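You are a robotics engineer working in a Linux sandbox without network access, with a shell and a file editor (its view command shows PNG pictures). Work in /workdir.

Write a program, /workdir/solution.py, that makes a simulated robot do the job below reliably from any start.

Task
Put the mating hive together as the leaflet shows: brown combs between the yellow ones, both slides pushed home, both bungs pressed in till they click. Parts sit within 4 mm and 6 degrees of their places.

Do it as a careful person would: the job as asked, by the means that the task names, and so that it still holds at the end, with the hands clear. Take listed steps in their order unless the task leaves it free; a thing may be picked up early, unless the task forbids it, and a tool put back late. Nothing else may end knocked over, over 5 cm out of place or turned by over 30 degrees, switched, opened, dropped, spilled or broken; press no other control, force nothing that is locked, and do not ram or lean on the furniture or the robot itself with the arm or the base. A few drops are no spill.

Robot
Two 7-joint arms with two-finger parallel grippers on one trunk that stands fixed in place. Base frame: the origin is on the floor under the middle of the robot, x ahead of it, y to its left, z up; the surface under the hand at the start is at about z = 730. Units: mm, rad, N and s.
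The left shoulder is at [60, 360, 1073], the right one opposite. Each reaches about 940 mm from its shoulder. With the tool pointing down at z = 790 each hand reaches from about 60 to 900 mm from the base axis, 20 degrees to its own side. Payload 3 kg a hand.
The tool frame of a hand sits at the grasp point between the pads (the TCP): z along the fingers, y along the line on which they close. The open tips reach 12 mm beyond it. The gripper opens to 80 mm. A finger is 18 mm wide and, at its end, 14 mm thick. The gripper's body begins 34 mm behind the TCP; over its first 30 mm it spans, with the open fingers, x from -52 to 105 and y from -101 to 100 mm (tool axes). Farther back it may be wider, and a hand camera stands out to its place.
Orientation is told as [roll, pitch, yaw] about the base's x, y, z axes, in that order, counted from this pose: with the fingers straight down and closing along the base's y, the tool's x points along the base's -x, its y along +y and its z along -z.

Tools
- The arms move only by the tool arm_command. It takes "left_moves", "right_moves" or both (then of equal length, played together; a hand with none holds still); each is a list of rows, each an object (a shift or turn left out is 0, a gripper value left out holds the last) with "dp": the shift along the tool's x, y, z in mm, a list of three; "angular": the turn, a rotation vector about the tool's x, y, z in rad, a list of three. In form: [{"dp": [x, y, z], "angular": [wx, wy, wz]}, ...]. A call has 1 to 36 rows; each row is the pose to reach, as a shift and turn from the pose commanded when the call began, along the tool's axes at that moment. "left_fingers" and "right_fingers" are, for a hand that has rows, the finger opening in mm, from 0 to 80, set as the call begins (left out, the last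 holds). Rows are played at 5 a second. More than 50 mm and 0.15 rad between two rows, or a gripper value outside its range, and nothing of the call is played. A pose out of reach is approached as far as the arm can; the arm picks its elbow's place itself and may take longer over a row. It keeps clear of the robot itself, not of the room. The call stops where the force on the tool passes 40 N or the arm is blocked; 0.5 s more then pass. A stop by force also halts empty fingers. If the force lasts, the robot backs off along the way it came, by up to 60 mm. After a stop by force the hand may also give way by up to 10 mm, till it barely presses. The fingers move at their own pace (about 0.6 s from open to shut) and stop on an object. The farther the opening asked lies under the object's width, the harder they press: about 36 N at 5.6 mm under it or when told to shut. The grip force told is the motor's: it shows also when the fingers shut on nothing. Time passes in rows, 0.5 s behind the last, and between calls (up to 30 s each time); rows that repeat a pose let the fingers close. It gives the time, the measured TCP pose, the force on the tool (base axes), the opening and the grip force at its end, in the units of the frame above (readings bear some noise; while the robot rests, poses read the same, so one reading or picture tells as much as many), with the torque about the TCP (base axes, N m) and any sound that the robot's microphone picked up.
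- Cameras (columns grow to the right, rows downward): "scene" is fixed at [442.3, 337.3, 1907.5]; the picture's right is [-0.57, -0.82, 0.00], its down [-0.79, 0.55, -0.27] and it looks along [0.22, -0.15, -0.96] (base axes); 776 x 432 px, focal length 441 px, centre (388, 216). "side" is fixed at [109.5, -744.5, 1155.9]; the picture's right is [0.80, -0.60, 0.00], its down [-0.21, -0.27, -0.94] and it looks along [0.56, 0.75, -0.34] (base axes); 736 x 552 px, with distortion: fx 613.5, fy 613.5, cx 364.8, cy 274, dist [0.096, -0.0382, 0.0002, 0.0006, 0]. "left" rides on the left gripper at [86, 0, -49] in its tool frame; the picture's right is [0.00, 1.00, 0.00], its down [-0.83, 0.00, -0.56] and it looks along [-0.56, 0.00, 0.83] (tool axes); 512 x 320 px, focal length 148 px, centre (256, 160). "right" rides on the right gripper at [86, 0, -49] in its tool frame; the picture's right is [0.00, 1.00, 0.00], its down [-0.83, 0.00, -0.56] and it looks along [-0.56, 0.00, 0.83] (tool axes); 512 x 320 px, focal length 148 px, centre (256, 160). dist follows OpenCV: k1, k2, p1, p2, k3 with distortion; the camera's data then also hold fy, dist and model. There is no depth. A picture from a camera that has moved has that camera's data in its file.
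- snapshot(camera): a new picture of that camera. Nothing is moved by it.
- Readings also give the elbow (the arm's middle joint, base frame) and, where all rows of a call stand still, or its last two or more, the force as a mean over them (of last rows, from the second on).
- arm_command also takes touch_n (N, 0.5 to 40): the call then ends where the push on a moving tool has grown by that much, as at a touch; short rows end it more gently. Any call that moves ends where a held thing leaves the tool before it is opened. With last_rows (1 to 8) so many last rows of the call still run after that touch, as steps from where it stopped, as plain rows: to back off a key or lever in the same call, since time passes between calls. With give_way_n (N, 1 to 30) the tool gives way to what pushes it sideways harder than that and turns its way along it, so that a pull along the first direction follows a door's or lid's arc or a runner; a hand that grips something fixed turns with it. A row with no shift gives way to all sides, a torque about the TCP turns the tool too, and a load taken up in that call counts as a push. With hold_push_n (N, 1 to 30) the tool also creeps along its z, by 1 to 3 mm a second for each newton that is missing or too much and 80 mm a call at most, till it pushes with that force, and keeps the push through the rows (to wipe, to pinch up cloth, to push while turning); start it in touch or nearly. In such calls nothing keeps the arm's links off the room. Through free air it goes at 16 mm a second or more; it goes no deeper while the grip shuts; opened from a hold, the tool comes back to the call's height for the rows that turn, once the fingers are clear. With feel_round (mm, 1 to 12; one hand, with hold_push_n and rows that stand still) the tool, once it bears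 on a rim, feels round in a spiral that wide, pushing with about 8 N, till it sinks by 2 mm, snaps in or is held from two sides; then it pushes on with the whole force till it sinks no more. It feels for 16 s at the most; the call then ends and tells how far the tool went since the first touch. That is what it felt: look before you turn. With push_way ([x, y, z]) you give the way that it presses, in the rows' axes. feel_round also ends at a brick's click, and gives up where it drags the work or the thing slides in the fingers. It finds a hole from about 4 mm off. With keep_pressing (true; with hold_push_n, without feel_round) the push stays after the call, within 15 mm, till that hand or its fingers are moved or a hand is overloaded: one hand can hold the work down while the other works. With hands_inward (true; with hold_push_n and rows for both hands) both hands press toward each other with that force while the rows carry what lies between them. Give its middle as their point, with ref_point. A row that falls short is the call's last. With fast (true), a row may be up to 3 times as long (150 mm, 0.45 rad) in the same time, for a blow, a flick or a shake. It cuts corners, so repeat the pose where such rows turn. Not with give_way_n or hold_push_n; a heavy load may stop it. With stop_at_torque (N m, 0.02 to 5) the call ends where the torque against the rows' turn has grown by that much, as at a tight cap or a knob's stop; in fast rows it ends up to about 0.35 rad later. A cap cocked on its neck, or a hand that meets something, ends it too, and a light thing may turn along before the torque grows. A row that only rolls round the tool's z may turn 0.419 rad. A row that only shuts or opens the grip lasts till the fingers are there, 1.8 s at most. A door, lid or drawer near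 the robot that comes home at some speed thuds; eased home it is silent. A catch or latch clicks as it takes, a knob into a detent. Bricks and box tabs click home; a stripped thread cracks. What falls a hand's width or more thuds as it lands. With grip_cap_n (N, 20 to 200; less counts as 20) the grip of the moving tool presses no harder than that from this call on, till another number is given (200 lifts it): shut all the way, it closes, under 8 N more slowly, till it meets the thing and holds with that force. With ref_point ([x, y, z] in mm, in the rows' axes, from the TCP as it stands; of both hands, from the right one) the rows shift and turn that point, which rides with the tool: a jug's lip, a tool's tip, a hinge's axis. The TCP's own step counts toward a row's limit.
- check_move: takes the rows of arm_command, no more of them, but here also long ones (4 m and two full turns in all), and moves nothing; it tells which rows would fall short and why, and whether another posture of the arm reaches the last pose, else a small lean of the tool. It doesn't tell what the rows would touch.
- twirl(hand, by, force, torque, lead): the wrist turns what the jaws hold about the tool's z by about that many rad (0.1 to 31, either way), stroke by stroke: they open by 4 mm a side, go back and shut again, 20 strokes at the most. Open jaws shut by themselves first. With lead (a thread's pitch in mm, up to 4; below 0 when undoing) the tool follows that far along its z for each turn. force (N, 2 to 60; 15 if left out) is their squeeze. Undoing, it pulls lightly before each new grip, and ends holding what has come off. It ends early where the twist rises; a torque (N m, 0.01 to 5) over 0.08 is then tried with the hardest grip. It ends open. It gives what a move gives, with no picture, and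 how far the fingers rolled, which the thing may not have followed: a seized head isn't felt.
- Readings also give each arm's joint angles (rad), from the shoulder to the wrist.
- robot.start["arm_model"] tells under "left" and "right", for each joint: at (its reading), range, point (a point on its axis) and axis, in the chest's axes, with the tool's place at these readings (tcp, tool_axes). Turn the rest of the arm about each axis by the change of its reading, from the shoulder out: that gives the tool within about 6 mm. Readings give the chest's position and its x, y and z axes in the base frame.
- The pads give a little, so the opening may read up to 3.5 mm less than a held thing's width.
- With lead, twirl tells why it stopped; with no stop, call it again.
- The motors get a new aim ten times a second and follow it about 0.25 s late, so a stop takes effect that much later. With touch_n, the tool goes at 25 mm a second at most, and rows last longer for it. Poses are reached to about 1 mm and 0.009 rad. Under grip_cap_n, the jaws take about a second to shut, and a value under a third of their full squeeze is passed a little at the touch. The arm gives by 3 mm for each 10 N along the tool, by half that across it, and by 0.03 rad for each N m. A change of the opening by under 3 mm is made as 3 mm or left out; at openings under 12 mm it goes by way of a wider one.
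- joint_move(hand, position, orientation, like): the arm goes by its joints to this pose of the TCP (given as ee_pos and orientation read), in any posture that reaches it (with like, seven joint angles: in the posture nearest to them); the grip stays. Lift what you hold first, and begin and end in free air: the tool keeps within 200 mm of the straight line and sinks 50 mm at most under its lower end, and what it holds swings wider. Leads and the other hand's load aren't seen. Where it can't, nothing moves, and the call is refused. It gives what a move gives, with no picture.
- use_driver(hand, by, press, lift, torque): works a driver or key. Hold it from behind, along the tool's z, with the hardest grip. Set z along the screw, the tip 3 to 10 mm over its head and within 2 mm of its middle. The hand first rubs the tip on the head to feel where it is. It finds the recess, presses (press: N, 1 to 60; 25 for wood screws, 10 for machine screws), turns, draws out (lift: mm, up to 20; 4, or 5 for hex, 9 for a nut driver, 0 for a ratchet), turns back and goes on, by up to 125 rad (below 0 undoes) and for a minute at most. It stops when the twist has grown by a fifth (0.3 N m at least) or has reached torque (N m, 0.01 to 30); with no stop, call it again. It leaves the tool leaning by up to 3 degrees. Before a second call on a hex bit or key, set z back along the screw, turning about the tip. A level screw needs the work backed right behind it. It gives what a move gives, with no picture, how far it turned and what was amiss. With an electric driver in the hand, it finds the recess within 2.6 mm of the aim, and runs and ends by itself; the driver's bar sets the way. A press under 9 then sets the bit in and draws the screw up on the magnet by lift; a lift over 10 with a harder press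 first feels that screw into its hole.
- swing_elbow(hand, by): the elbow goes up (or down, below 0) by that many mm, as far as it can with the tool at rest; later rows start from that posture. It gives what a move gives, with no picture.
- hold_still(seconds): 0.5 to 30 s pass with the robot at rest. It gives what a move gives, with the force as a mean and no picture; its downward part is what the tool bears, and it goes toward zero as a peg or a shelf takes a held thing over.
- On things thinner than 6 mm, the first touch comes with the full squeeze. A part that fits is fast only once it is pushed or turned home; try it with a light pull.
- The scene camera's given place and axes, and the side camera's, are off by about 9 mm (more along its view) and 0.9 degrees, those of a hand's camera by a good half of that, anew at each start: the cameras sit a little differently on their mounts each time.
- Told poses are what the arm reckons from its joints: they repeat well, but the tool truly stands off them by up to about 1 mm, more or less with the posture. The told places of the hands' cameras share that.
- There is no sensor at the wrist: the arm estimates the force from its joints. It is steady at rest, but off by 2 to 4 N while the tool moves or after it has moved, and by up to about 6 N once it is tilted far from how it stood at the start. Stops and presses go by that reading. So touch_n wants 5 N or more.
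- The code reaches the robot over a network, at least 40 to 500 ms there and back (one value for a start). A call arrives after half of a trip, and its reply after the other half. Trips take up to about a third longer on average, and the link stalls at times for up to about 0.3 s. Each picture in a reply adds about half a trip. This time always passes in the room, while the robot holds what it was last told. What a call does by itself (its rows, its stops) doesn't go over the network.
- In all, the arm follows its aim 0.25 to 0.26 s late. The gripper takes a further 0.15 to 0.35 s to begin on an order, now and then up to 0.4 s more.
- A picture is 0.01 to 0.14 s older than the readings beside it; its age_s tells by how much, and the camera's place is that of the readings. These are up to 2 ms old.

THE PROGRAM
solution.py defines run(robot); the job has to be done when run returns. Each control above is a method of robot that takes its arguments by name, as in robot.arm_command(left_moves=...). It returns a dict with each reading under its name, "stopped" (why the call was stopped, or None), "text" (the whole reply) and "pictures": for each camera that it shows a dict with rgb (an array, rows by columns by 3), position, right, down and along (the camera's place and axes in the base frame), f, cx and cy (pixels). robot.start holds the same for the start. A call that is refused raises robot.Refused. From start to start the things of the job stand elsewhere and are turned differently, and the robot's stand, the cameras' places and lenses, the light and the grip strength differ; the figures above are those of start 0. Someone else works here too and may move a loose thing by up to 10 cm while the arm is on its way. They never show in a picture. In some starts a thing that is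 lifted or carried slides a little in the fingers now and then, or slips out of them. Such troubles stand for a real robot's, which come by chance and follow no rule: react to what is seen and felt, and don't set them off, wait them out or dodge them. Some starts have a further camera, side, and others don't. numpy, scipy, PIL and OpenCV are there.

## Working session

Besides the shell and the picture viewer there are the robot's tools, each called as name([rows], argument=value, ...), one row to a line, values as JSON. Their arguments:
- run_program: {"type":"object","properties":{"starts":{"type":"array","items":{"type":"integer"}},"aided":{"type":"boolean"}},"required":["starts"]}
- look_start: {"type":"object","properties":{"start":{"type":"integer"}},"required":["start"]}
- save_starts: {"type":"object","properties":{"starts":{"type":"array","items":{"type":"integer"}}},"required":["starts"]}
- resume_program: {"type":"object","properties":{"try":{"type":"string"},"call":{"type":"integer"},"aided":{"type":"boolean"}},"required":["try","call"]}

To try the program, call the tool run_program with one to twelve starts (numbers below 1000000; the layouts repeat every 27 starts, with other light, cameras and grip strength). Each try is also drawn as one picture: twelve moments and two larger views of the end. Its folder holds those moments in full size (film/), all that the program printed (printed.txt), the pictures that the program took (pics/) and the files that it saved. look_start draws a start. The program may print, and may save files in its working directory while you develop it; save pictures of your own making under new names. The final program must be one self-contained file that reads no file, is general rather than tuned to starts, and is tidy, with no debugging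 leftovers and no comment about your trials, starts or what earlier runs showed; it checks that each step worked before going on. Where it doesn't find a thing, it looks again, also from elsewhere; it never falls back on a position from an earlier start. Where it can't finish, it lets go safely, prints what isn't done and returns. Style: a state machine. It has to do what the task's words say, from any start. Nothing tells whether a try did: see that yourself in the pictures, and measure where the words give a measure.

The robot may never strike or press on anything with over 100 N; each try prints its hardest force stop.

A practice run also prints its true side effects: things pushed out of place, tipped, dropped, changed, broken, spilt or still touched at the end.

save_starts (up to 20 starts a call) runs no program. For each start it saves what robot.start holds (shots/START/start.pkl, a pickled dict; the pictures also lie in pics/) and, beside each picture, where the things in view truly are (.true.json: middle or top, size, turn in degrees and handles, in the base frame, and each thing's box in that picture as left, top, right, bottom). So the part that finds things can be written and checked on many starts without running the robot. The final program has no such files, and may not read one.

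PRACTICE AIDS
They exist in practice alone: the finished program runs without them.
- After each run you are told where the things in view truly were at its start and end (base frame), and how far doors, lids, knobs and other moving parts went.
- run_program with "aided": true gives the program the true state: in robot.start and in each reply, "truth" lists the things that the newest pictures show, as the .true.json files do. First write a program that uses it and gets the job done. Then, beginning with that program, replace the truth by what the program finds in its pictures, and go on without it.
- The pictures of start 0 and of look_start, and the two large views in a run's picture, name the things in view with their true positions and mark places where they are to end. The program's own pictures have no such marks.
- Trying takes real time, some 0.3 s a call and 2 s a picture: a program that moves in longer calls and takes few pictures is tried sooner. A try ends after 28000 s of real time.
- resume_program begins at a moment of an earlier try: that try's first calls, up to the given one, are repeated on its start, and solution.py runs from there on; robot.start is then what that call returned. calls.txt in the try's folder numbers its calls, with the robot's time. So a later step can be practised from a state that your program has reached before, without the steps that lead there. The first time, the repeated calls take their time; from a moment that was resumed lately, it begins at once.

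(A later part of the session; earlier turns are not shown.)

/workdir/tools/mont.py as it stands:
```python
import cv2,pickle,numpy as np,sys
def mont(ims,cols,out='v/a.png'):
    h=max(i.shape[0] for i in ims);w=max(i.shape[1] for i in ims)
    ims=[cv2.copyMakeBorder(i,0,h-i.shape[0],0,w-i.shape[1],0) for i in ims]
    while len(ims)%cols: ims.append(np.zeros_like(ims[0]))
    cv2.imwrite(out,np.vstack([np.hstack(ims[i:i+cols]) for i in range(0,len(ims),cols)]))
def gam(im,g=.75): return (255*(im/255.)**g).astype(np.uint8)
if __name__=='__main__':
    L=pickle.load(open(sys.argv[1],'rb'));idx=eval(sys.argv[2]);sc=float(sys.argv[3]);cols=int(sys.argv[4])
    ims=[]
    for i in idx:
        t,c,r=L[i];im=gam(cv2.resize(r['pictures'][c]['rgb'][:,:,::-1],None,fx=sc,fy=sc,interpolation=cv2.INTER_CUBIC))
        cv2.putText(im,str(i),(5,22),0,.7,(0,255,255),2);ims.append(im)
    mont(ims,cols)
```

```bash
cd /workdir && cat src/g_bench.py
```

```text
# ----------------------------------------------------------------- the bench

# How a part may have slid or swung between the pads, in the tool's frame.
SLIPS = ([shift(x, 0, z) for x, z in ((-4, 0), (4, 0), (-9, 0), (9, 0), (0, 5), (0, 10))]
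         + [shift(z=z) @ turn("y", angle) for angle in (-16, -7, 7, 16) for z in (0, 5)])


class Lost(Exception):
    """A thing isn't where it was thought to be."""

    def __init__(self, thing):
        super().__init__(f"the {thing.kind} isn't where it was")
        self.thing = thing


def jolts(pose):
    """Shifts by which a thing at that pose may have been knocked aside."""
    ways = [apply(turn("z", yaw_of(pose) + angle), [1, 0, 0]) for angle in (0, 90, 180, 270)]
    return [shift(*way * distance) for way in ways for distance in (8, 16)]


def in_fingers(thing):
    """The prior for a held thing: it can slide and turn only in the plane of the pads."""
    return stiffness(thing.pose, (3, 0.8, 3), (1, 3, 0.8))


def untouched(thing):
    """The prior for a thing that has hardly moved, so that a poor view can't undo a good one."""
    return stiffness(thing.pose, (0.4, 0.4, 0.05), (0.03, 0.03, 0.2))


def gripped(pose, grip):
    """The pose in the tool's frame that a thing at that pose takes when the jaws shut on it."""
    slack = untwist(pose @ grip.pose) * [1, 0, 1, 0, 1, 0]
    return twist(slack) @ inverse(grip.pose)


class Bench:
    """What is known of the things on the bench."""

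    def __init__(self):
        self.things = []

    def all(self, kind):
        return [thing for thing in self.things if thing.kind == kind]

    @property
    def standing(self):
        return [thing for thing in self.things if not thing.hand]

    @property
    def held(self):
        return next((thing for thing in self.things if thing.hand and not thing.host), None)

    def relocate(self, thing, pose):
        """Puts a thing at that pose; what it carries goes along."""
        moved = pose @ inverse(thing.pose)
        for member in family(thing, self.things):
            member.pose = moved @ member.pose

    def hand_over(self, thing, pose, hand=None, host=None):
        """Notes that a thing, with what it carries, is now at that pose in a hand, or on a host or the bench."""
        self.relocate(thing, pose)
        thing.host, thing.rests = host, False
        for member in family(thing, self.things):
            member.hand = hand

    def _fit(self, thing, views, spans, starts, prior, favour=0.0):
        """Takes the best of the fits from these starting poses; the first one is favoured by that much."""
        results = []
        for start in starts:
            self.relocate(thing, start)
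            fit({thing: prior(thing)}, views, self.things, spans)
            results.append((thing.match + thing.weakest + favour * (not results), thing.match, thing.weakest, thing.pose))
            thing.pose = start
        _, thing.match, thing.weakest, pose = max(results, key=lambda result: result[0])
        self.relocate(thing, pose)

    def measure(self, thing, views, spans=(6, 3, 2), guesses=(), favour=0.0):
        """Corrects the pose of a standing thing from these views; raises Lost if they don't show it."""
        before = thing.pose
        if thing.rests and lean_of(before) < 5:
            before = on_table(*before[:2, 3], yaw_of(before))
        self._fit(thing, views, spans, [before, *guesses], loose, favour)
        if thing.weakest < 0.5 and (not thing.host or thing.kind == "crown"):
            starts = [thing.pose] + [jolt @ thing.pose for jolt in jolts(thing.pose)]
            self._fit(thing, views, spans, starts, loose, 0.12 * bool(thing.host))
        plausible = thing.match > 0.45 and (thing.seen > 200 or max(apart(before, thing.pose)) < 2.5)
        least = (0.27 if thing.host else 0.33 if plausible else 0.39) - 0.07 * thing.false_alarms
        if thing.weakest < least or thing.match < 0.25 < thing.seen / 40:
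            self.relocate(thing, before)
            raise Lost(thing)
        moved = np.linalg.norm(thing.middle - apply(before, thing.shape.middle))
        if thing.seen < 15 or thing.grain > 3.2 and moved < 3 * thing.grain and not thing.host:
            self.relocate(thing, before)  # Too little of it shows, or too far off, to tell this from the camera's own error.
        elif thing.rests:
            self._has_stayed(thing, views, before, untouched, 0.1)

    def _has_stayed(self, thing, views, before, prior, margin):
        """Gives up a new fit for one close to the pose before, unless the new one is by that margin better."""
        pose, match, weakest = thing.pose, thing.match, thing.weakest
        self._fit(thing, views, (2,), [before], prior)
        if (match - thing.match) / 2 + weakest - thing.weakest < margin:
            return True
        self.relocate(thing, pose)
        thing.match, thing.weakest = match, weakest
        return False

    def measure_held(self, thing, views, margin):
        """Corrects the pose of a thing between the fingers, if another one fits by that margin better."""
        before = thing.pose
        self._fit(thing, views, (5, 3, 2), [before], in_fingers)
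        if thing.match < 0.6 or thing.weakest < 0.42:
            first, score = thing.pose, thing.match + thing.weakest
            self._fit(thing, views, (4, 2), [slip @ before for slip in SLIPS], in_fingers)
            if thing.match + thing.weakest < score + 0.1:
                self._fit(thing, views, (2,), [first], in_fingers)
        if margin and self._has_stayed(thing, views, before, lambda _: stiffness(before, 0.5, 0.5), margin):
            self.relocate(thing, before)

    def locate(self, thing, views, spans=(6, 3, 2), place=None):
        """Measures a thing after what it stands on, trying it also all along the last of its way into that place."""
        if thing.host:
            self.locate(thing.host, views, spans)
        guesses = [place.at(place.outward * out) for out in (0, 5, 10, 15)] if place else []
        if place and thing.kind in FRAMES:  # One that is in line with its notches has dropped into them.
            thing.pose, guesses[0] = guesses[0], thing.pose
        if thing.kind == "gate" and not (thing.host or thing.rests):  # From afar, its tab may have been overlooked.
            flipped = (thing.pose @ about([0, 0, 37], turn(axis, 180)) for axis in "xyz")
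            guesses = [pose for pose in flipped if apply(pose, thing.shape.corners)[:, 2].min() > TABLE - 5]
        # A small part's height shows poorly from above, so it takes a clearly better fit to overrule the expected one.
        favour = 0.25 * bool(place and thing.kind not in ("floor", "crown"))
        self.measure(thing, views, (3, 2) if thing.host else spans, guesses, favour)

    def _upright(self, thing, finder, radius, places):
        """The best candidate for a lost thing: in one of these places, or standing within that radius of where it was."""
        likely = [Thing(thing.kind, thing.pose, thing.rests, thing.host)] + [
            Thing(thing.kind, place.at(), not place.host and stands_on_bench(place.pose), place.host) for place in places]
        found = finder.best(likely, (5, 3, 2))
        if found and found.weakest > 0.5:
            return found
        return max(found, finder.find(thing.kind, np.r_[thing.middle[:2], radius]), key=credit)

    def _adopt(self, thing, found):
        flips = FLIPS if thing.kind in ("rack", "block", "crown") else FLIPS[:1]
        thing.false_alarms = thing.false_alarms + 1 if np.linalg.norm(found.middle - thing.middle) < 4 else 0
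        self.relocate(thing, min((found.pose @ flip for flip in flips), key=lambda pose: apart(pose, thing.pose)[1]))
        thing.rests, thing.host, thing.match, thing.weakest = found.rests, found.host, found.match, found.weakest

    def find_again(self, thing, views, radius, least, places=()):
        """Searches these views for a thing that may have been moved; gives whether it is found."""
        found = self._upright(thing, Finder(views, without(self.standing, *family(thing, self.things))), radius, places)
        if found and found.weakest >= least:
            self._adopt(thing, found)
        return bool(found and found.weakest >= least)

    def find_fallen(self, thing, views, radius, places):
        """Puts a part that may have fallen over where it most likely lies; gives whether that is certain."""
        finder = Finder(views, without(self.standing, *family(thing, self.things)))
        upright = self._upright(thing, finder, radius, places)
        seeds = [place.at() for place in places] + ([upright.pose] if upright else [])
        found = Hunt(thing.kind, views, finder.known).find(thing.pose, radius, seeds)
        certain = found.match + found.weakest > 1.12 and found.paint > (0.3 if thing.kind == "bung" else 0.6)
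        if upright and upright.match + upright.weakest > found.match + found.weakest - 0.1:
            if np.linalg.norm(upright.middle - found.middle) < 15 or not certain and upright.host and thing.kind != "bung":
                found, certain = upright, certain or upright.weakest > 0.5
        self._adopt(thing, found)
        return certain
```

```bash
cd /workdir && cat src/h_job.py src/z_run.py
```

```text
# ---------------------------------------------------------- the state machine

# Poses of the left hand (x, y, z, yaw, tilt), mirrored for the right one: two rounds of the bench, and out of the way.
TOURS = ([(600, 300, 1080, 0, -15), (690, 170, 1060, -35, -5), (790, 300, 1050, 0, 3), (700, 400, 1050, -90, -15),
          (690, 500, 1060, 30, -8)],
         [(640, 110, 1040, 0, -12), (770, 130, 1050, -40, 12), (700, 280, 1040, 40, -10), (780, 430, 1050, 10, 5),
          (620, 450, 1040, -30, -18)])
PARKING = (490, 400, 1060, -50, 15)
PATIENCE = 8  # Setbacks in one step.
MOST_MOVES = 20  # Plans for one step.
TIME_LIMIT = 2400
NUDGES = np.array([(0, 0), (0, 0), (1, 0), (-1, 0), (0, 1), (0, -1), (1, 1), (-1, 1), (-1, -1), (1, -1),
                   (2, 0), (-2, 0), (0, 2), (0, -2)])
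PLAY = {"floor": 2.0, "feeder": 1.7, "roof": 1.9}


def vantage(hand, x, y, z, yaw, tilt):
    return tool_pose(x, y * SIDE[hand], z, yaw * SIDE[hand], tilt)


class State(Enum):
    SURVEY = auto()
    CHOOSE = auto()
    PLAN = auto()
    APPROACH = auto()
    GRIP = auto()
    DRAG = auto()
    PULL = auto()
    CARRY = auto()
    INSERT = auto()
    RELEASE = auto()
    PUSH = auto()
    CHECK = auto()
    REVIEW = auto()
    RECOVER = auto()
    SEARCH = auto()
    FINISH = auto()
    END = auto()


class Job:
    """Each state is a method of the same name that gives the next state."""

    def __init__(self, robot):
        self.arms, self.bench, self.steps = Arms(robot), Bench(), leaflet()
        self.step, self.move, self.origin, self.lost, self.likely = self.steps[0], None, None, None, []
        self.reviews, self.tours = ["roof", None], 0

    def run(self, state=State.SURVEY):
        while state is not State.END:
            try:
                state = getattr(self, state.name.lower())()
            except (Trouble, Lost, self.arms.robot.Refused) as setback:
                print(f"{self.step.name}: {setback}")
                self.step.setbacks += 1
                self.lost = getattr(setback, "thing", None)
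                hopeless = self.step.setbacks > PATIENCE + 3 * bool(self.bench.held)
                state = State.END if state is State.FINISH else State.FINISH if hopeless else State.RECOVER

    # Helpers

    def go(self, hand, end, opening, **options):
        """Takes a hand, with what it holds, to a pose by a clear route."""
        arms = self.arms
        load = self.bench.held if self.bench.held and self.bench.held.hand == hand else None
        if max(apart(arms.tool(hand), end)) < 1.5 and (load or abs(arms.opening(hand) - opening) < 3):
            return
        path = route(hand, arms.tool(hand), end, max(opening, arms.opening(hand)), self.bench.standing, load)
        if path is None:
            raise Trouble("no clear route")
        arms.travel(hand, *path, fingers=None if load else opening, **options)

    def park(self, hand):
        self.go(hand, vantage(hand, *PARKING), 80)
        if self.arms.wound_up(hand):
            self.arms.unwind(hand)
        self.arms.raise_elbow(hand)

    def unwind(self, hand):
        """Has a wound-up arm change its posture, high up and as much nearer to its shoulder as that takes."""
        arms = self.arms
        high = shift(z=max(TABLE + 300 - arms.tool(hand)[2, 3], 1)) @ arms.tool(hand)
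        inward = (vantage(hand, *PARKING) - high)[:3, 3] * [1, 1, 0]
        for share in (0, 0.3, 0.6):
            arms.move(hand, shift(*inward * share) @ high, pace=15)
            if arms.tool(hand)[2, 3] < TABLE + 200 or arms.unwind(hand):
                break

    def reach(self, hand, end, opening):
        """Takes an empty hand to its next work, with the other one out of the way."""
        self.park(OTHER[hand])
        self.go(hand, end, opening)
        if self.arms.wound_up(hand):
            self.unwind(hand)
            self.go(hand, end, opening)
        self.arms.raise_elbow(hand)

    def rise(self, hand, height=HOVER):
        tool = self.arms.tool(hand)
        self.arms.travel(hand, above(tool, 2), above(tool, 25), within_reach(hand, above(tool, height)), pace=15)

    def look(self):
        return [self.arms.snapshot(hand) for hand in HANDS]

    def tour(self):
        """Views of the whole bench from the free hands, from other places than the last time."""
        views, held = [], self.bench.held
        hands = without(HANDS, held and held.hand)
        for hand in hands:
            self.park(hand)
        if held:
            self.withdraw()
            self.go(held.hand, shift(z=40) @ vantage(held.hand, *PARKING), 0, pace=25, spin=5)
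        for hand in hands:
            for spot in TOURS[self.tours % 2]:
                self.go(hand, vantage(hand, *spot), 80)
                views.append(self.arms.snapshot(hand))
            self.park(hand)
        self.tours += 1
        return views

    def circle(self, spot, height):
        """Views of one spot from all round it, from that height over it or as low as there is room."""
        hand, views = "left" if spot[1] > 0 else "right", []
        for twist_angle in (70, -10, -90, -170):
            turned = Posture(hand, tool_pose(max(spot[0], 560), *spot[1:])).twisted(twist_angle)
            ends = (within_reach(hand, turned @ shift(z / 3, 0, -z)) for z in range(int(height), 400, 15))
            for end in itertools.islice((end for end in ends if hand_clear(hand, end, 80, self.bench.standing, 20)), 1):
                self.reach(hand, end, 80)
            views.append(self.arms.snapshot(hand))
        return views

    def hunt(self, thing, views, radius):
        """Searches these views for a part that may have fallen over, and looks from close by if they leave a doubt."""
        bench, last = self.bench, thing.pose
        if bench.find_fallen(thing, views, radius, self.likely) and thing.kind != "bung":
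            return True
        if bench.find_fallen(thing, self.circle(thing.middle, 30 + 1.2 * thing.shape.radius), 50, self.likely):
            return True
        bench.hand_over(thing, last)
        return False

    def holding(self, offset):
        """The tool pose that has the held thing at that offset from its place."""
        return self.move.place.at(offset) @ inverse(self.move.thing.pose)

    def watch(self, margin=0.22):
        """Measures the thing in hand and its host in the same pictures; gives how far out of its place it is."""
        thing, hand, _, place, _ = self.move
        views = self.look()
        self.bench.measure_held(thing, views, margin)
        if place.host:
            self.bench.measure(place.host, views, (5, 3, 2))
        return place.miss(self.arms.tool(hand) @ thing.pose)[0]

    def align(self, offset):
        for _ in range(3):
            self.arms.travel(self.move.hand, self.holding(offset), pace=5, touch_n=9)
            self.watch()
            if max(apart(self.arms.aims[self.move.hand], self.holding(offset))) < 0.8:
                break

    def thread(self, first, last, aside):
        """Takes the thing in hand past a catch, trying a little to each side if it snags."""
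        thing, hand, _, place, _ = self.move
        level = thing.kind == "floor"  # Its thin edge is stroked down over the slot till it finds it.
        across = np.array([UP, 0 * UP]) if level else turn("z", 25 * self.step.setbacks)[:2, :3]
        stroke = 2.5 * UP * level
        marks = ((first + 4, 1), (0.8 * first + 0.2 * last, 1), (0.2 * first + 0.8 * last, -1), (last, 0))
        for nudge in NUDGES[:4 if level else None] @ across * PLAY.get(thing.kind, 1.4):
            offsets = [place.outward * out + stroke * share + aside + nudge for out, share in marks]
            self.align(offsets[0])
            touched = self.arms.move(hand, *map(self.holding, offsets), pace=1.5, touch_n=8)
            if touched:
                self.check_grip()
                self.arms.travel(hand, shift(*place.host.pose[:3, :3] @ place.outward * 3) @ self.arms.tool(hand), pace=2)
            if self.watch(0.1 if touched else 0.22) < last + 2.5 and not touched:
                return
        raise Trouble("it doesn't go in")

    def check_grip(self):
        if self.arms.opening(self.move.hand) < self.move.grip.width / 2:
            raise Trouble("the fingers are empty")

    def withdraw(self):
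        """Eases the thing in hand out of where it is."""
        thing, hand = self.move[:2]
        tool, way = self.arms.tool(hand), 22 * UP
        if thing.kind == "floor":
            slot = self.steps[0].places(self.bench.all("body")[0])[0]
            out, aside = slot.miss(tool @ thing.pose)
            if -5 < out < 134 and np.linalg.norm(aside) < 7:
                way = slot.host.pose[:3, :3] @ slot.outward * (136 - out)
        self.arms.travel(hand, shift(*way) @ tool, pace=5)

    def let_go(self, thing, opening, host=None):
        hand = thing.hand
        self.bench.hand_over(thing, self.arms.tool(hand) @ thing.pose, host=host)
        self.arms.fingers(hand, opening)

    def next_step(self):
        return next((step for step in self.steps if not step.done), None)

    # States

    def survey(self):
        wanted, views = Counter(step.kind for step in self.steps) + Counter(["body"]), []
        for _ in range(3):
            views += self.tour()
            self.bench.things = identify(views[-20:])
            missing = wanted - Counter(thing.kind for thing in self.bench.things)
            if not missing:
                return State.CHOOSE
        print("Not found:", ", ".join(missing))
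        return State.FINISH

    def choose(self):
        step = self.next_step()
        if self.reviews and self.reviews[0] == (step and step.kind):
            return State.REVIEW
        self.step = step or self.step
        return State.PLAN if step else State.FINISH

    def plan(self):
        step, things = self.step, self.bench.things
        step.plans += 1
        if step.setbacks > PATIENCE or step.plans > MOST_MOVES or self.arms.reply["clock"] > TIME_LIMIT:
            return State.FINISH
        parts = [step.thing] if step.thing else without(self.bench.all(step.kind), *(other.thing for other in self.steps))
        body, places = self.bench.all("body")[0], step.places(self.bench.all(step.host)[0])
        planners = [Planner(part, things) for part in sorted(parts, key=lambda part: (bool(part.host), part.rests))]
        ideas = [lambda: step.entered() and step.pushes < 3 and planners[0].push(step.place()),
                 lambda: step.kind == "grid" and Stands(body, things).better(step, parts[0], 1.5),
                 *(partial(planner.direct if planner.thing.host else planner.find, places) for planner in planners),
                 lambda: step.entered() and planners[0].push(step.place()),
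                 lambda: planners[0].thing.host and planners[0].find(places),
                 lambda: (step.entered() or not step.thing) and Stands(body, things).better(step, planners[0].thing),
                 lambda: planners[0].make_room(places)]
        self.move = next(filter(None, (idea() for idea in ideas)), None)
        if self.move is None and max(step.misses()) < 7:
            print(f"{step.name}: it may be a little off its place, but can't be reached to mend that")
            step.accept()
            return State.CHOOSE
        if self.move is None:
            step.setbacks += 2
            raise Trouble("no way to do it")
        return {Transfer: State.APPROACH, Pull: State.PULL, Push: State.PUSH}[type(self.move)]

    def approach(self):
        thing, hand, grip, _, _ = self.move
        planned = thing.pose
        self.reach(hand, above(planned @ grip.pose, HOVER), grip.opening)
        self.bench.locate(thing, self.look())
        return State.PLAN if max(apart(planned, thing.pose)) > 5 else State.GRIP

    def grip(self):
        thing, hand, grip, place, track = self.move
        arms = self.arms
        arms.travel(hand, above(thing.pose @ grip.pose, 28), pace=15)
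        self.bench.locate(thing, [arms.snapshot(hand)], (4, 2))
        tool = thing.pose @ grip.pose
        arms.move(hand, above(tool, 28), above(tool, 2), tool, pace=3, touch_n=9)
        if max(apart(arms.tool(hand), tool)) > 2.5 or abs(arms.fingers(hand, 0) - grip.width) > 4:
            thing.failed_grips.append((hand, grip))
            raise Trouble("the fingers didn't get hold of the part")
        if track:
            return State.DRAG
        self.origin = place if thing.host and thing.host.kind in ("body", "crown") else present_place(thing)
        self.bench.hand_over(thing, gripped(inverse(arms.tool(hand)) @ thing.pose, grip), hand)
        return State.CARRY

    def drag(self):
        thing, hand, grip, _, track = self.move
        # Scraping over the bench would shake the floor slide out, so once that is in the body is lifted a little.
        lift, tools = shift(z=12 if self.steps[0].thing else 2), [pose @ grip.pose for pose in track]
        try:
            self.arms.travel(hand, lift @ self.arms.tool(hand), *(lift @ tool for tool in tools), pace=10, spin=2.5)
            self.arms.travel(hand, tools[-1], pace=3)
        finally:
            reached = self.arms.tool(hand) @ inverse(grip.pose)
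            self.bench.relocate(thing, on_table(*reached[:2, 3], yaw_of(reached)))
        self.arms.fingers(hand, grip.opening)
        self.rise(hand)
        self.bench.measure(thing, self.look(), (10, 6, 3, 2))
        return State.PLAN

    def pull(self):
        thing, hand, press, way = self.move
        planned = thing.pose
        self.reach(hand, above(press, HOVER), 0)
        self.bench.measure(thing, self.look())
        if max(apart(planned, thing.pose)) > 5:
            return State.PLAN
        press = thing.pose @ inverse(planned) @ press
        self.arms.travel(hand, press, pace=12)
        if not self.arms.move(hand, shift(z=-12) @ press, pace=1.2, touch_n=7):
            raise Lost(thing)
        start = self.arms.tool(hand)
        self.arms.move(hand, shift(*way) @ start, pace=6, hold_push_n=12, push_way=(start[:3, :3].T @ -UP).tolist())
        along = apply(inverse(thing.pose), press[:3, 3])[0]
        before = thing.pose
        for _ in range(8):
            thing.pose = towed(thing.pose, along, (self.arms.tool(hand) - start)[:3, 3] / 8)
        self.rise(hand)
        self.bench.measure(thing, self.look(), (12, 6, 3, 2), [between(before, thing.pose, share) for share in (0, 0.5)])
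        return State.PLAN

    def carry(self):
        thing, hand, grip, place, _ = self.move
        self.withdraw()
        self.go(hand, self.holding(place.way[0]), grip.width, pace=25, spin=5)
        return State.INSERT

    def insert(self):
        thing, hand, grip, place, _ = self.move
        arms, end = self.arms, place.way[-1] @ place.outward
        out = self.watch(margin=0)
        if place.catches:
            before = place.outward * (place.catches[0][0] + 4)
            arms.travel(hand, *map(self.holding, [*place.way[:-1][:2], before]), pace=5, touch_n=9)
        for first, out in place.catches:
            # The roof has to pass the crown board, which may lie a little off the body, before it meets the body.
            crown = thing.kind == "roof" and first > 15 and next(step for step in self.steps if step.kind == "crown")
            self.thread(first, out, crown.place().miss(crown.thing.pose)[1] if crown else 0)
        if out > end + 9:
            arms.travel(hand, self.holding(place.outward * (end + 6)), pace=5, touch_n=10)
        firm = thing.kind == "gate" and bool(place.host)
        arms.move(hand, self.holding(place.outward * (end or (-8 if firm else -1.5))), pace=1.2, touch_n=16 if firm else 7)
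        self.check_grip()
        return State.RELEASE

    def release(self):
        thing, hand, grip, place, _ = self.move
        self.let_go(thing, letting_go(thing, grip, place), place.host)
        if not place.host:
            thing.pose, thing.rests = place.settled, place is not self.origin or stands_on_bench(place.pose)
        elif place.host.kind == self.step.host:
            self.step.thing, self.step.pushes = thing, 0
        self.rise(hand, 45)
        return State.PLAN if self.step.entered() else State.CHECK

    def push(self):
        thing, hand, poke = self.move
        step, arms, place = self.step, self.arms, self.step.place()

        def tool(out):
            return place.host.pose @ shift(*place.outward * out) @ poke

        self.reach(hand, above(tool(max(step.misses()[0], 0) + 9), 45), 0)
        self.bench.locate(thing, self.look(), place=place)
        if step.seated():
            step.accept()
            return State.CHOOSE
        if not step.entered():
            raise Trouble("it isn't in its way in")
        start, clicks = tool(max(step.misses()[0], 0) + 9), arms.clicks
        step.pushes += 1
        arms.travel(hand, above(start, 45), above(start, 2), start, pace=5, touch_n=9)
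        if thing.kind == "floor":
            arms.move(hand, tool(-3), pace=2, touch_n=12)
        else:
            for depth, pace in ((5, 2), (10, 2), (15, 2), (20, 2), (30, 1 + step.pushes * 2)):
                if arms.move(hand, tool(-depth), pace=pace) or arms.clicks > clicks:
                    break
            step.clicked |= arms.clicks > clicks
        arms.travel(hand, tool(9), above(tool(9), 45), pace=8, fingers=None)
        thing.pose = place.host.pose @ place.pose
        return State.CHECK

    def check(self):
        thing, step = self.move.thing, self.step
        if not (thing.host and thing.host.kind == step.host):
            self.bench.locate(thing, self.look(), (8, 5, 3, 2))
            return State.CHOOSE
        views = self.look()
        self.bench.locate(thing, views, place=step.place())
        if not step.seated():
            self.rise(self.move.hand, 50)
            self.bench.locate(thing, views + self.look(), place=step.place())
        if not step.seated():
            raise Trouble("it isn't home")
        step.accept()
        return State.CHOOSE

    def review(self):
        """Looks over the parts that later work can shift, before the roof goes on and at the end."""
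        body, kinds = self.bench.all("body")[0], ("floor", "crown" if self.reviews.pop(0) else "roof")
        x, y, _ = apply(body.pose, [0, -50, 0])
        hand = "left" if y > 20 else "right"
        self.reach(hand, within_reach(hand, tool_pose(x, y, TABLE + 235, yaw_of(body.pose) + 90, 5)), 80)
        views = self.look()
        for step in self.steps:
            if step.done and step.kind in kinds:
                self.bench.locate(step.thing, views, place=step.place())
                if step.seated(0.7):
                    step.accept()
                else:
                    step.done, step.pushes = False, 0
        return State.CHOOSE

    def recover(self):
        arms, held = self.arms, self.bench.held
        self.likely = []
        if self.step.kind == "roof" and not self.step.thing:  # The crown board may have shifted into its way.
            self.reviews = ["roof", None]
        if held and arms.fingers(held.hand, 0) < self.move.grip.width / 2:
            self.let_go(held, 30)
            self.lost, self.likely = held, [self.origin, self.move.place]
        elif held and not self.lost and (self.step.setbacks % 2 == 0 or self.step.setbacks > PATIENCE):
            held.failed_grips.append((held.hand, self.move.grip))
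            self.move = self.move._replace(place=self.origin)
        for hand in without(HANDS, self.bench.held and self.bench.held.hand):
            if arms.tool(hand)[2, 3] < TABLE + 230:
                if isinstance(self.move, Transfer) and 2 < arms.opening(hand) < self.move.grip.opening - 3:
                    arms.fingers(hand, min(arms.opening(hand) + 8, self.move.grip.opening))
                self.rise(hand)
        for hand in filter(arms.wound_up, HANDS):
            if self.bench.held and held.hand == hand and held.kind == "floor":
                self.withdraw()
            self.unwind(hand)
        if self.bench.held:
            return State.SEARCH if self.lost else State.CARRY
        return State.SEARCH if self.lost or self.step.setbacks % 2 == 0 else State.CHOOSE

    def search(self):
        """Looks for a lost thing from here, then from all round it; failing that, looks at everything again."""
        lost, bench, dropped = self.lost, self.bench, bool(self.likely)
        may_lie = lost and lost.kind in PARTS and not bench.held
        found = lost and not dropped and bench.find_again(lost, self.look(), 170, 0.5)
        if may_lie and not found:
            found = self.hunt(lost, self.circle(np.r_[lost.middle[:2], TABLE], 200 + lost.shape.radius), 200)
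        if not found:
            views = self.tour()
            for thing in [thing for thing in bench.standing if not thing.host and thing is not lost]:
                try:
                    bench.measure(thing, nearest_views(views, thing, 5))
                except Lost:
                    bench.find_again(thing, views, 170, 0.4)
            if lost and not (self.hunt(lost, views, 450) if may_lie else bench.find_again(lost, views, 450, 0.4)):
                raise Lost(lost)
        if dropped:
            self.step.claim(lost, bench.all(self.step.host)[0])
        for step in self.steps:
            step.done = step.done and step.seated(0.7)
        return State.CARRY if bench.held else State.CHOOSE

    def finish(self):
        for step in self.steps:
            if not step.done:
                print("Not done:", step.name)
        held = self.bench.held
        if held:
            hand, tool = held.hand, self.arms.tool(held.hand)
            lowest = apply(tool @ held.pose, held.shape.corners)[:, 2].min()
            self.arms.move(hand, shift(z=TABLE - lowest) @ tool, pace=4, touch_n=7)
            self.let_go(held, self.move.grip.opening)
            self.rise(hand)
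        for hand in HANDS:
            self.park(hand)
        return State.END


def run(robot):
    Job(robot).run()
```

```bash
cd /workdir && cat dev/dbg2.py && ls runs/038_start132 && cat runs/038_start132/printed.txt && cat runs/038_start132/calls.txt | tail -60 | cut -c1-200
```

```text
# ---- development harness
import re,sys,pickle,time,json,os,traceback
KIND={'hive body':'body','floor slide':'floor','entrance slide':'gate','queen grid':'grid','syrup feeder':'feeder','foundation frame':'foundation','comb frame':'comb','crown board':'crown','hive roof':'roof','cork bung':'bung','slotted block':'block','frame rack':'rack'}
class D: n=0;log=[];truth=[];job=None;clock=0;base=0;last={}
def fmt(T): return '(%.1f %.1f %.1f y%.1f l%.1f)'%(*T[:3,3],yaw_of(T),lean_of(T))
def freeze(things): return [(t.kind,t.pose,t.rests,things.index(t.host) if t.host in things else None,t.hand) for t in things]
def thaw(L):
    th=[Thing(k,p,r) for k,p,r,_,_ in L]
    for t,e in zip(th,L): t.host=None if e[3] is None else th[e[3]];t.hand=e[4]
    return th
class Spy:
    def __init__(s,robot): s.r=robot;s.start=robot.start;s.Refused=robot.Refused
    def __getattr__(s,name):
        def call(**k):
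            if D.n>CFG.get('calls',1300) or D.clock>CFG.get("clock",2800) or time.process_time()>2000: raise SystemError('WATCHDOG')
            D.n+=1;r=getattr(s.r,name)(**k);D.clock=r.get('clock',D.clock)
            L=r.get('truth');L=L['things'] if isinstance(L,dict) else L
            if name=='snapshot' and L:
                if D.last.get('n')!=D.n-1:D.truth=[]
                D.truth+=[t for t in L if t not in D.truth];D.last['n']=D.n
            if name=='arm_command':
                h='left' if 'left_moves' in k else 'right'
                ex=[l[:170] for l in r['text'].splitlines() if not l.startswith(('stops so far','left_','right_','clock','chest','left j','right j')) and l.strip()];ex=[re.sub('the force on the tool changed by as much.*','TOUCH',l) for l in ex]
                o={a:b for a,b in k.items() if 'moves' not in a and a!='push_way'}
                print('     #%d %.0fs %s %dr %s %s F%s op%.1f'%(D.n,D.clock,h[0],len(k[h+'_moves']),o or '',r[h+'_ee_pos'],r[h+'_wrist_force'],r[h+'_opening']),ex or '','q%.1f,%.1f'%tuple(r[h+'_joint angles'][0:3:2]) if abs(r[h+'_joint angles'][2])>1 else '')
            elif name!='snapshot':print('     #%d NOTE'%D.n,name,r[k['hand']+'_joint angles'],r['stopped'])
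            return r
        return call
_snap=Arms.snapshot
def snapshot(self,camera):
    v=_snap(self,camera)
    e=dict(camera=camera,told=v.told,f=v.f,centre=v.centre,tools=v.tools,openings=v.openings,rgb=v.raw,mounts=dict(v.mounts),clock=D.clock,call=D.n,truth=list(D.truth),things=freeze(D.job.bench.things))
    os.makedirs('views',exist_ok=True);pickle.dump(e,open('views/%d.pkl'%D.n,'wb'));v.n=D.n
    return v
Arms.snapshot=snapshot
_vi=View.__init__
def vi(self,camera,picture,*a):
    _vi(self,camera,picture,*a);self.raw=picture['rgb']
View.__init__=vi
def versus(t,pose):
    m=apply(pose,t.shape.middle);c=[u for u in D.truth if KIND.get(u['name'])==t.kind]
    if not c:return ''
    u=min(c,key=lambda u:np.linalg.norm(m-u['centre']))
    return 'err%s yaw%d/%d tilt%d'%((m-u['centre']).round(1),yaw_of(pose),u['yaw'],u['tilt'])
def spy_measure(name):
    f=getattr(Bench,name)
    def measure(self,t,views,*a,**k):
        b=t.pose
        try: return f(self,t,views,*a,**k)
        finally:
            d=apply(t.pose,t.shape.middle)-apply(b,t.shape.middle)
            print('   see v%s %s%s m%.2f w%.2f n%d g%.1f d%s %.1fdeg %s'%([v.n for v in views][-2:],t.kind,'(held)'*bool(t.hand),t.match,t.weakest,t.seen,t.grain,d.round(1),apart(b,t.pose)[1],versus(t,views[0].place(t))))
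    setattr(Bench,name,measure)
spy_measure('measure');spy_measure('measure_held')
_ff=Bench.find_fallen
def find_fallen(self,t,views,*a):
    r=_ff(self,t,views,*a);print('   fallen v%s'%[v.n for v in views],t.kind,fmt(t.pose),'m%.2f w%.2f p%.2f'%(t.match,t.weakest,D.p),versus(t,t.pose),r);return r
Bench.find_fallen=find_fallen
_hf=Hunt.find
def hf(self,*a):
    r=_hf(self,*a);D.p=r.paint;return r
Hunt.find=hf
def wrap_state(st):
    f=getattr(Job,st.name.lower())
    def g(self):
        D.tr=getattr(D,'tr',0)+1
        if D.tr>900 or self.step.setbacks>CFG.get('sb',4): raise SystemError('WATCHDOG')
        print('%s [%s] #%d %.0fs cpu%.0f'%(st.name,self.step.name,D.n,D.clock,time.process_time()))
        if st is State.PLAN or st is State.CHOOSE:
            th=self.bench.things;os.makedirs('state',exist_ok=True)
            pickle.dump(dict(things=freeze(th),steps=[(th.index(s.thing) if s.thing in th else None,s.done) for s in self.steps],clicked=[s.clicked for s in self.steps],reviews=list(self.reviews),mounts=dict(self.arms.mounts)),open('state/%d.pkl'%D.n,'wb'))
            if st is State.PLAN and CFG.get('stop')==self.step.name and self.next_step() is self.step:return State.END
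        if st is State.RECOVER:
            self.arms.snapshot('scene');D.truth=D.truth[:];print('   TRUE',[(KIND.get(u['name']),u['centre'],u['yaw'],u['tilt']) for u in D.truth if KIND.get(u['name'],'') in(self.step.kind,self.lost and self.lost.kind)])
        r=f(self)
        if st is State.PLAN and isinstance(self.move,Transfer):
            m=self.move;print('   plan',m.thing.kind,m.hand,fmt(m.thing.pose),'->',fmt(m.place.at()),'grip',m.grip.pose[:3,3].round(),'tilt %.0f'%(180-lean_of(m.place.at()@m.grip.pose)))
        if st is State.SEARCH and self.lost:print('   found',self.lost.kind,fmt(self.lost.pose),'m%.2f w%.2f'%(self.lost.match,self.lost.weakest),versus(self.lost,self.lost.pose))
        if st is State.SURVEY:
            for t in self.bench.things:print('   ',t.kind,fmt(t.pose),'m%.2f w%.2f p%.2f'%(t.match,t.weakest,t.paint),versus(t,t.pose))
        return r
    setattr(Job,st.name.lower(),g)
for _s in State:
    if _s is not State.END:wrap_state(_s)
_sd=Step.seated
def seated(self,*a):
    r=_sd(self,*a);print('   miss %s out %.1f aside %.1f deg %.1f'%(self.kind,*self.misses()),r);return r
Step.seated=seated
def run(robot):
    sys.stdout=open('log.txt','w',buffering=1);np.set_printoptions(suppress=True,linewidth=200)
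    job=D.job=Job(Spy(robot));state=State.SURVEY
    if CFG.get('resume') and robot.start['clock']>1:
        d,n=CFG['resume'];D.n=n;S=pickle.load(open('/workdir/%s/state/%d.pkl'%(d,n),'rb'))
        th=job.bench.things=thaw(S['things']);job.arms.mounts.update(S['mounts']);state=State.CHOOSE
        for s,(i,done),c in zip(job.steps,S['steps'],S.get('clicked',[True]*13)):s.thing=None if i is None else th[i];s.done=done;s.clicked=c and s.thing is not None
        job.reviews=S.get('reviews',job.reviews)
    try: job.run(state)
    except Exception: print(traceback.format_exc())
calls.txt
film
film.png
pics
printed.txt
solution.py
entrance slide: no way to do it
entrance slide: no way to do it
entrance slide: no way to do it
Not done: entrance slide
Not done: queen grid
Not done: feeder
Not done: brown comb 2
Not done: brown comb 1
Not done: brown comb 3
Not done: yellow frame by the grid
Not done: yellow frame by the entrance
Not done: crown board
Not done: bung 1
Not done: bung 2
Not done: roof
38 112.8 s snapshot
39 113.4 s snapshot
40 117.4 s arm_command
41 117.7 s snapshot
42 118.3 s snapshot
43 120.6 s arm_command
44 121.0 s snapshot
45 121.5 s snapshot
46 125.5 s arm_command
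47 126.0 s snapshot
48 126.5 s snapshot
49 129.1 s arm_command
50 129.5 s snapshot
51 130.0 s snapshot
52 134.0 s arm_command
53 134.4 s snapshot
54 134.9 s snapshot
55 137.5 s arm_command
56 137.9 s snapshot
57 138.4 s snapshot
58 142.6 s arm_command
59 143.0 s snapshot
60 143.6 s snapshot
61 149.7 s arm_command
62 152.4 s arm_command
63 154.4 s arm_command
64 156.7 s arm_command
65 158.8 s arm_command
66 159.2 s snapshot
67 159.8 s snapshot
68 163.9 s arm_command
69 168.0 s arm_command
70 171.1 s arm_command
71 171.4 s snapshot
72 172.0 s snapshot
73 204.8 s arm_command
74 237.4 s arm_command
75 242.6 s arm_command
76 246.3 s arm_command
77 246.7 s snapshot
78 250.1 s arm_command
79 250.4 s snapshot
80 255.1 s arm_command
81 255.6 s snapshot
82 258.4 s arm_command
83 258.8 s snapshot
84 262.2 s arm_command
85 262.5 s snapshot
86 265.8 s arm_command
87 269.5 s arm_command
88 269.8 s snapshot
89 273.2 s arm_command
90 273.7 s snapshot
91 278.4 s arm_command
92 278.7 s snapshot
93 281.5 s arm_command
94 281.9 s snapshot
95 285.2 s arm_command
96 285.6 s snapshot
97 288.9 s arm_command
```

```bash
cd /workdir && cat dev/t_st.py dev/lib.py dev/sm dev/sd dev/lg dev/tk
```

```text
# why no plan at a saved state: python dev/t_st.py RUN N
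exec(open('/workdir/dev/lib.py').read())
np.set_printoptions(precision=0,suppress=True,linewidth=200)
src=open('/workdir/dev/t_none.py').read();exec(src[src.index('def why('):src.index("if __name__")])
def state(r,n):
    ns=sorted(int(f.split('/')[-1][:-4]) for f in glob.glob(rundir(r)+'/state/*.pkl'));return job_at(r,min(ns,key=lambda k:abs(k-n)))
if __name__=='__main__':
    J=state(sys.argv[1],int(sys.argv[2]));things=J.bench.things;step=J.step
    t=step.thing or sorted(without(J.bench.all(step.kind),*(s.thing for s in J.steps)),key=lambda p:(bool(p.host),p.rests))[0]
    places=step.places(J.bench.all(step.host)[0]);P=Planner(t,things);R=Planner(t,things,True)
    print('==',t.kind,fmt(t.pose),t.middle,'x-axis',t.pose[:3,0].round(2)*10,'y',t.pose[:3,1]*10,'z',t.pose[:3,2]*10,t.rests)
    print([(u.kind,u.middle[:2]) for u in things if np.linalg.norm(u.middle-t.middle)<260 and u is not t])
    for p in (P,R):print('  takes',Counter(why_shaft(h,t.pose@g.pose,g.opening,things) for c,h,g in p.takes(t.pose)))
    B=list(R.beginnings());print('  begin',[(h[0],g.width,int(180-lean_of(t.pose@g.pose)),int(180-lean_of(g.pose))) for c,h,g in B])
    rests=list(itertools.islice(P.rests(places),36))
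    print('  rests',len(rests),Counter(why_shaft(h,pl.at()@g.pose,g.opening,R.others+R.copies(pl.at())) for pl in rests for c,h,g in R.puts(pl,B)))
    E=list(R.endings(rests[:12]));print('   endings',[(h[0],g.width,int(180-lean_of(g.pose))) for c,h,g in E])
    mid=list(itertools.islice(R.rests(rests),60));print('   mid',len(mid),Counter(why_shaft(h,pl.at()@g.pose,g.opening,R.others+R.copies(pl.at())) for pl in mid for c,h,g in R.puts(pl,B)))
import sys,pickle,time,glob,json,os
sys.path.insert(0,'/workdir/tools')
for _f in sorted(glob.glob('/workdir/src/[a-y]*.py')): exec(compile(open(_f).read(),_f,'exec'))
from mont import mont,gam
def fmt(T): return '(%.1f %.1f %.1f y%.1f l%.1f)'%(*T[:3,3],yaw_of(T),lean_of(T))
KIND={'hive body':'body','floor slide':'floor','entrance slide':'gate','queen grid':'grid','syrup feeder':'feeder','foundation frame':'foundation','comb frame':'comb','crown board':'crown','hive roof':'roof','cork bung':'bung','slotted block':'block','frame rack':'rack'}
def from_truth(L):
    out=[]
    for t in L:
        if t['name'] not in KIND: continue
        k=KIND[t['name']];R=turn('z',t['yaw'])@turn('y',-t['tilt'] if k=='gate' and t['tilt']<5 else t['tilt'] if k=='grid' else 0)
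        if k=='gate' and t['tilt']>5: R=turn('z',t['yaw'])@turn('y',t['tilt']*(1 if t['tilt']>80 else -1))
        out.append(Thing(k,shift(*t['centre'])@R@shift(*-SHAPES[k].middle)))
    return out
def truth(s):
    T={}
    for f in sorted(glob.glob(f'/workdir/shots/{s%27}/pics/*.true.json')):
        for t in json.load(open(f))['things']: T[(t['name'],tuple(t['centre']))]=t
    return from_truth(T.values())
def load_views(path,keep_mounts=False):
    L=pickle.load(open(path,'rb'));m={c:np.eye(4) for c in HANDS+('scene',)};V=[]
    for e in L:
        T=e['told'];v=View(e['camera'],dict(rgb=e['rgb'],position=T[:3,3],right=T[:3,0],down=T[:3,1],along=T[:3,2],f=e['f'],cx=e['centre'][0]+.5,cy=e['centre'][1]+.5),e['mounts'] if keep_mounts else m,e['tools'],e['openings']);v.e=e;V.append(v)
    return V
def start_views(s):
    st=pickle.load(open(f'/workdir/shots/{s}/start.pkl','rb'))
    class R: start=st
    a=Arms(R)
    return [View(c,st['pictures'][c],a.mounts,{h:a.tool(h) for h in HANDS},{h:80 for h in HANDS}) for c in('left','right','scene')]
def overlay(view,groups,sc=3,crop=None):
    im=gam(cv2.resize(np.clip(view.rgb,0,255).astype('u1')[:,:,::-1],None,fx=sc,fy=sc,interpolation=cv2.INTER_CUBIC))
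    allp=[]
    for g in groups:
        if g.view is not view: continue
        px=view.project(apply(view.place(g.thing),g.points))[0];w=g.pull(.8)[1]/g.trust;allp.append(px)
        for p,a in zip(px,w): cv2.circle(im,tuple(np.round(((p+.5)*sc-.5)*16).astype(int)),12,(0,255,0) if a>.4 else (255,0,255),-1,cv2.LINE_AA,4)
    if crop and allp:
        p=np.vstack(allp);a=np.maximum(p.min(0)-crop,0)*sc;b=(p.max(0)+crop)*sc;im=im[int(a[1]):int(b[1]),int(a[0]):int(b[0])]
    return im
def draw(view,things,sc=2,crop=None):
    G=[Edges(view,t,things,2) for t in things];return overlay(view,[g for g in G if len(g.index)],sc,crop)
def thaw(L):
    th=[Thing(k,p,r) for k,p,r,_,_ in L]
    for t,e in zip(th,L): t.host=None if e[3] is None else th[e[3]];t.hand=e[4]
    return th
def rundir(r): return glob.glob('/workdir/runs/%s*'%r)[0] if not os.path.isdir('/workdir/runs/'+r) else '/workdir/runs/'+r
def lv(r,n):
    e=pickle.load(open(rundir(r)+'/views/%d.pkl'%n,'rb'));T=e['told']
    v=View(e['camera'],dict(rgb=e['rgb'],position=T[:3,3],right=T[:3,0],down=T[:3,1],along=T[:3,2],f=e['f'],cx=e['centre'][0]+.5,cy=e['centre'][1]+.5),e['mounts'],e['tools'],e['openings']);v.e=e;v.things=thaw(e['things']);v.n=n;return v
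def job_at(r,n):
    S=pickle.load(open(rundir(r)+'/state/%d.pkl'%n,'rb'));J=Job.__new__(Job);J.bench=Bench();th=J.bench.things=thaw(S['things']);J.steps=leaflet()
    for s,(i,done),c in zip(J.steps,S['steps'],S['clicked']):s.thing=None if i is None else th[i];s.done=done;s.clicked=c
    class A: reply=dict(clock=0)
    J.arms=A;J.step=J.next_step();return J
#!/usr/bin/env python
import sys,glob,re
for d in sorted(glob.glob('/workdir/runs/%s*'%sys.argv[1]),key=lambda d:int(d.split('start')[1])):
    L=open(d+'/log.txt').read().splitlines();st='';out=[];last=None;end=''
    for l in L:
        m=re.match(r'([A-Z_]+) \[(.*)\] (#\d+) (\d+s)',l)
        if m:
            end=m[1]+m[3]+' '+m[4]
            if m[1]!='RECOVER':st=m[1]+m[3]
        elif re.match(r'[a-z][a-z 0-9]*: ',l):
            t=re.sub(r'the (left|right) arm stopped: (stopped in row \d+ \(\w+ hand\): )?','',l);t=re.sub('the force on the tool changed.*','TOUCH',t);t=re.sub(';.*','',t)
            key=(st.split('#')[0],t)
            if key==last: out[-1]+='+'
            else: out.append(st+' '+t)
            last=key
        elif l.startswith(('SKIP','Not done','   found','   fallen','   NOTE')) or 'Error' in l: out.append(l.strip()[:110]);last=None
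    print('==',d.split('/')[-1],end);[print('  ',o[:150]) for o in out[:int(sys.argv[2]) if len(sys.argv)>2 else 25]]
#!/bin/bash
# summary of a drop run
for f in /workdir/runs/$1*/log.txt; do echo "== $f"; awk '/^[A-Z]+ \[/{split($0,a,"#");split(a[2],b," ");n=b[1];st=$1} /^DROP|^GIVEN|^   fallen|^Not done|Error|^   TRUE/{print "#" n, $0;d=1;next} /^[a-z][a-z 0-9]*: /{if($0!~/on purpose/)print "#" n, st, $0;next} /^CHOOSE/{if(p=="CHECK")d=0} /^[A-Z]+ \[/{p=$1} /^   plan/&&d{print "#" n,$0}' $f | sed "s/'//g;s/the force on the tool changed.*/TOUCH/" | cut -c1-${2:-190}; done
#!/bin/bash
# dev/lg RUN FROM [N]: log without the plain moves
awk -v n=$2 '/^[A-Z]+ \[/{split($0,a,"#");split(a[2],b," ");if(b[1]>=n)p=1} p' /workdir/runs/$1*/log.txt | grep -v "r  \[.*op[0-9.]* $\|_fingers': 80" | sed "s/'//g;s/left_//;s/right_//" | cut -c1-200 | head -${3:-100}
#!/usr/bin/env python
# truth track: dev/tk RUN NAME FROM TO
import sys,glob,pickle
r,name,a,b=sys.argv[1],sys.argv[2],int(sys.argv[3]),int(sys.argv[4]);last=None
for f in sorted(glob.glob('/workdir/runs/%s/views/*.pkl'%r),key=lambda f:int(f.split('/')[-1][:-4])):
    n=int(f.split('/')[-1][:-4])
    if a<=n<=b:
        e=pickle.load(open(f,'rb'));v=sorted({(tuple(t['centre']),t['yaw'],t['tilt']) for t in e['truth'] if name in t['name']})
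        if v and v!=last:print(n,v);last=v
```

```bash
cd /workdir && cp solution.py clean_038.py && ./mk2 "dict(calls=1400, sb=12, clock=3200)"
```

```text
(no output)
```

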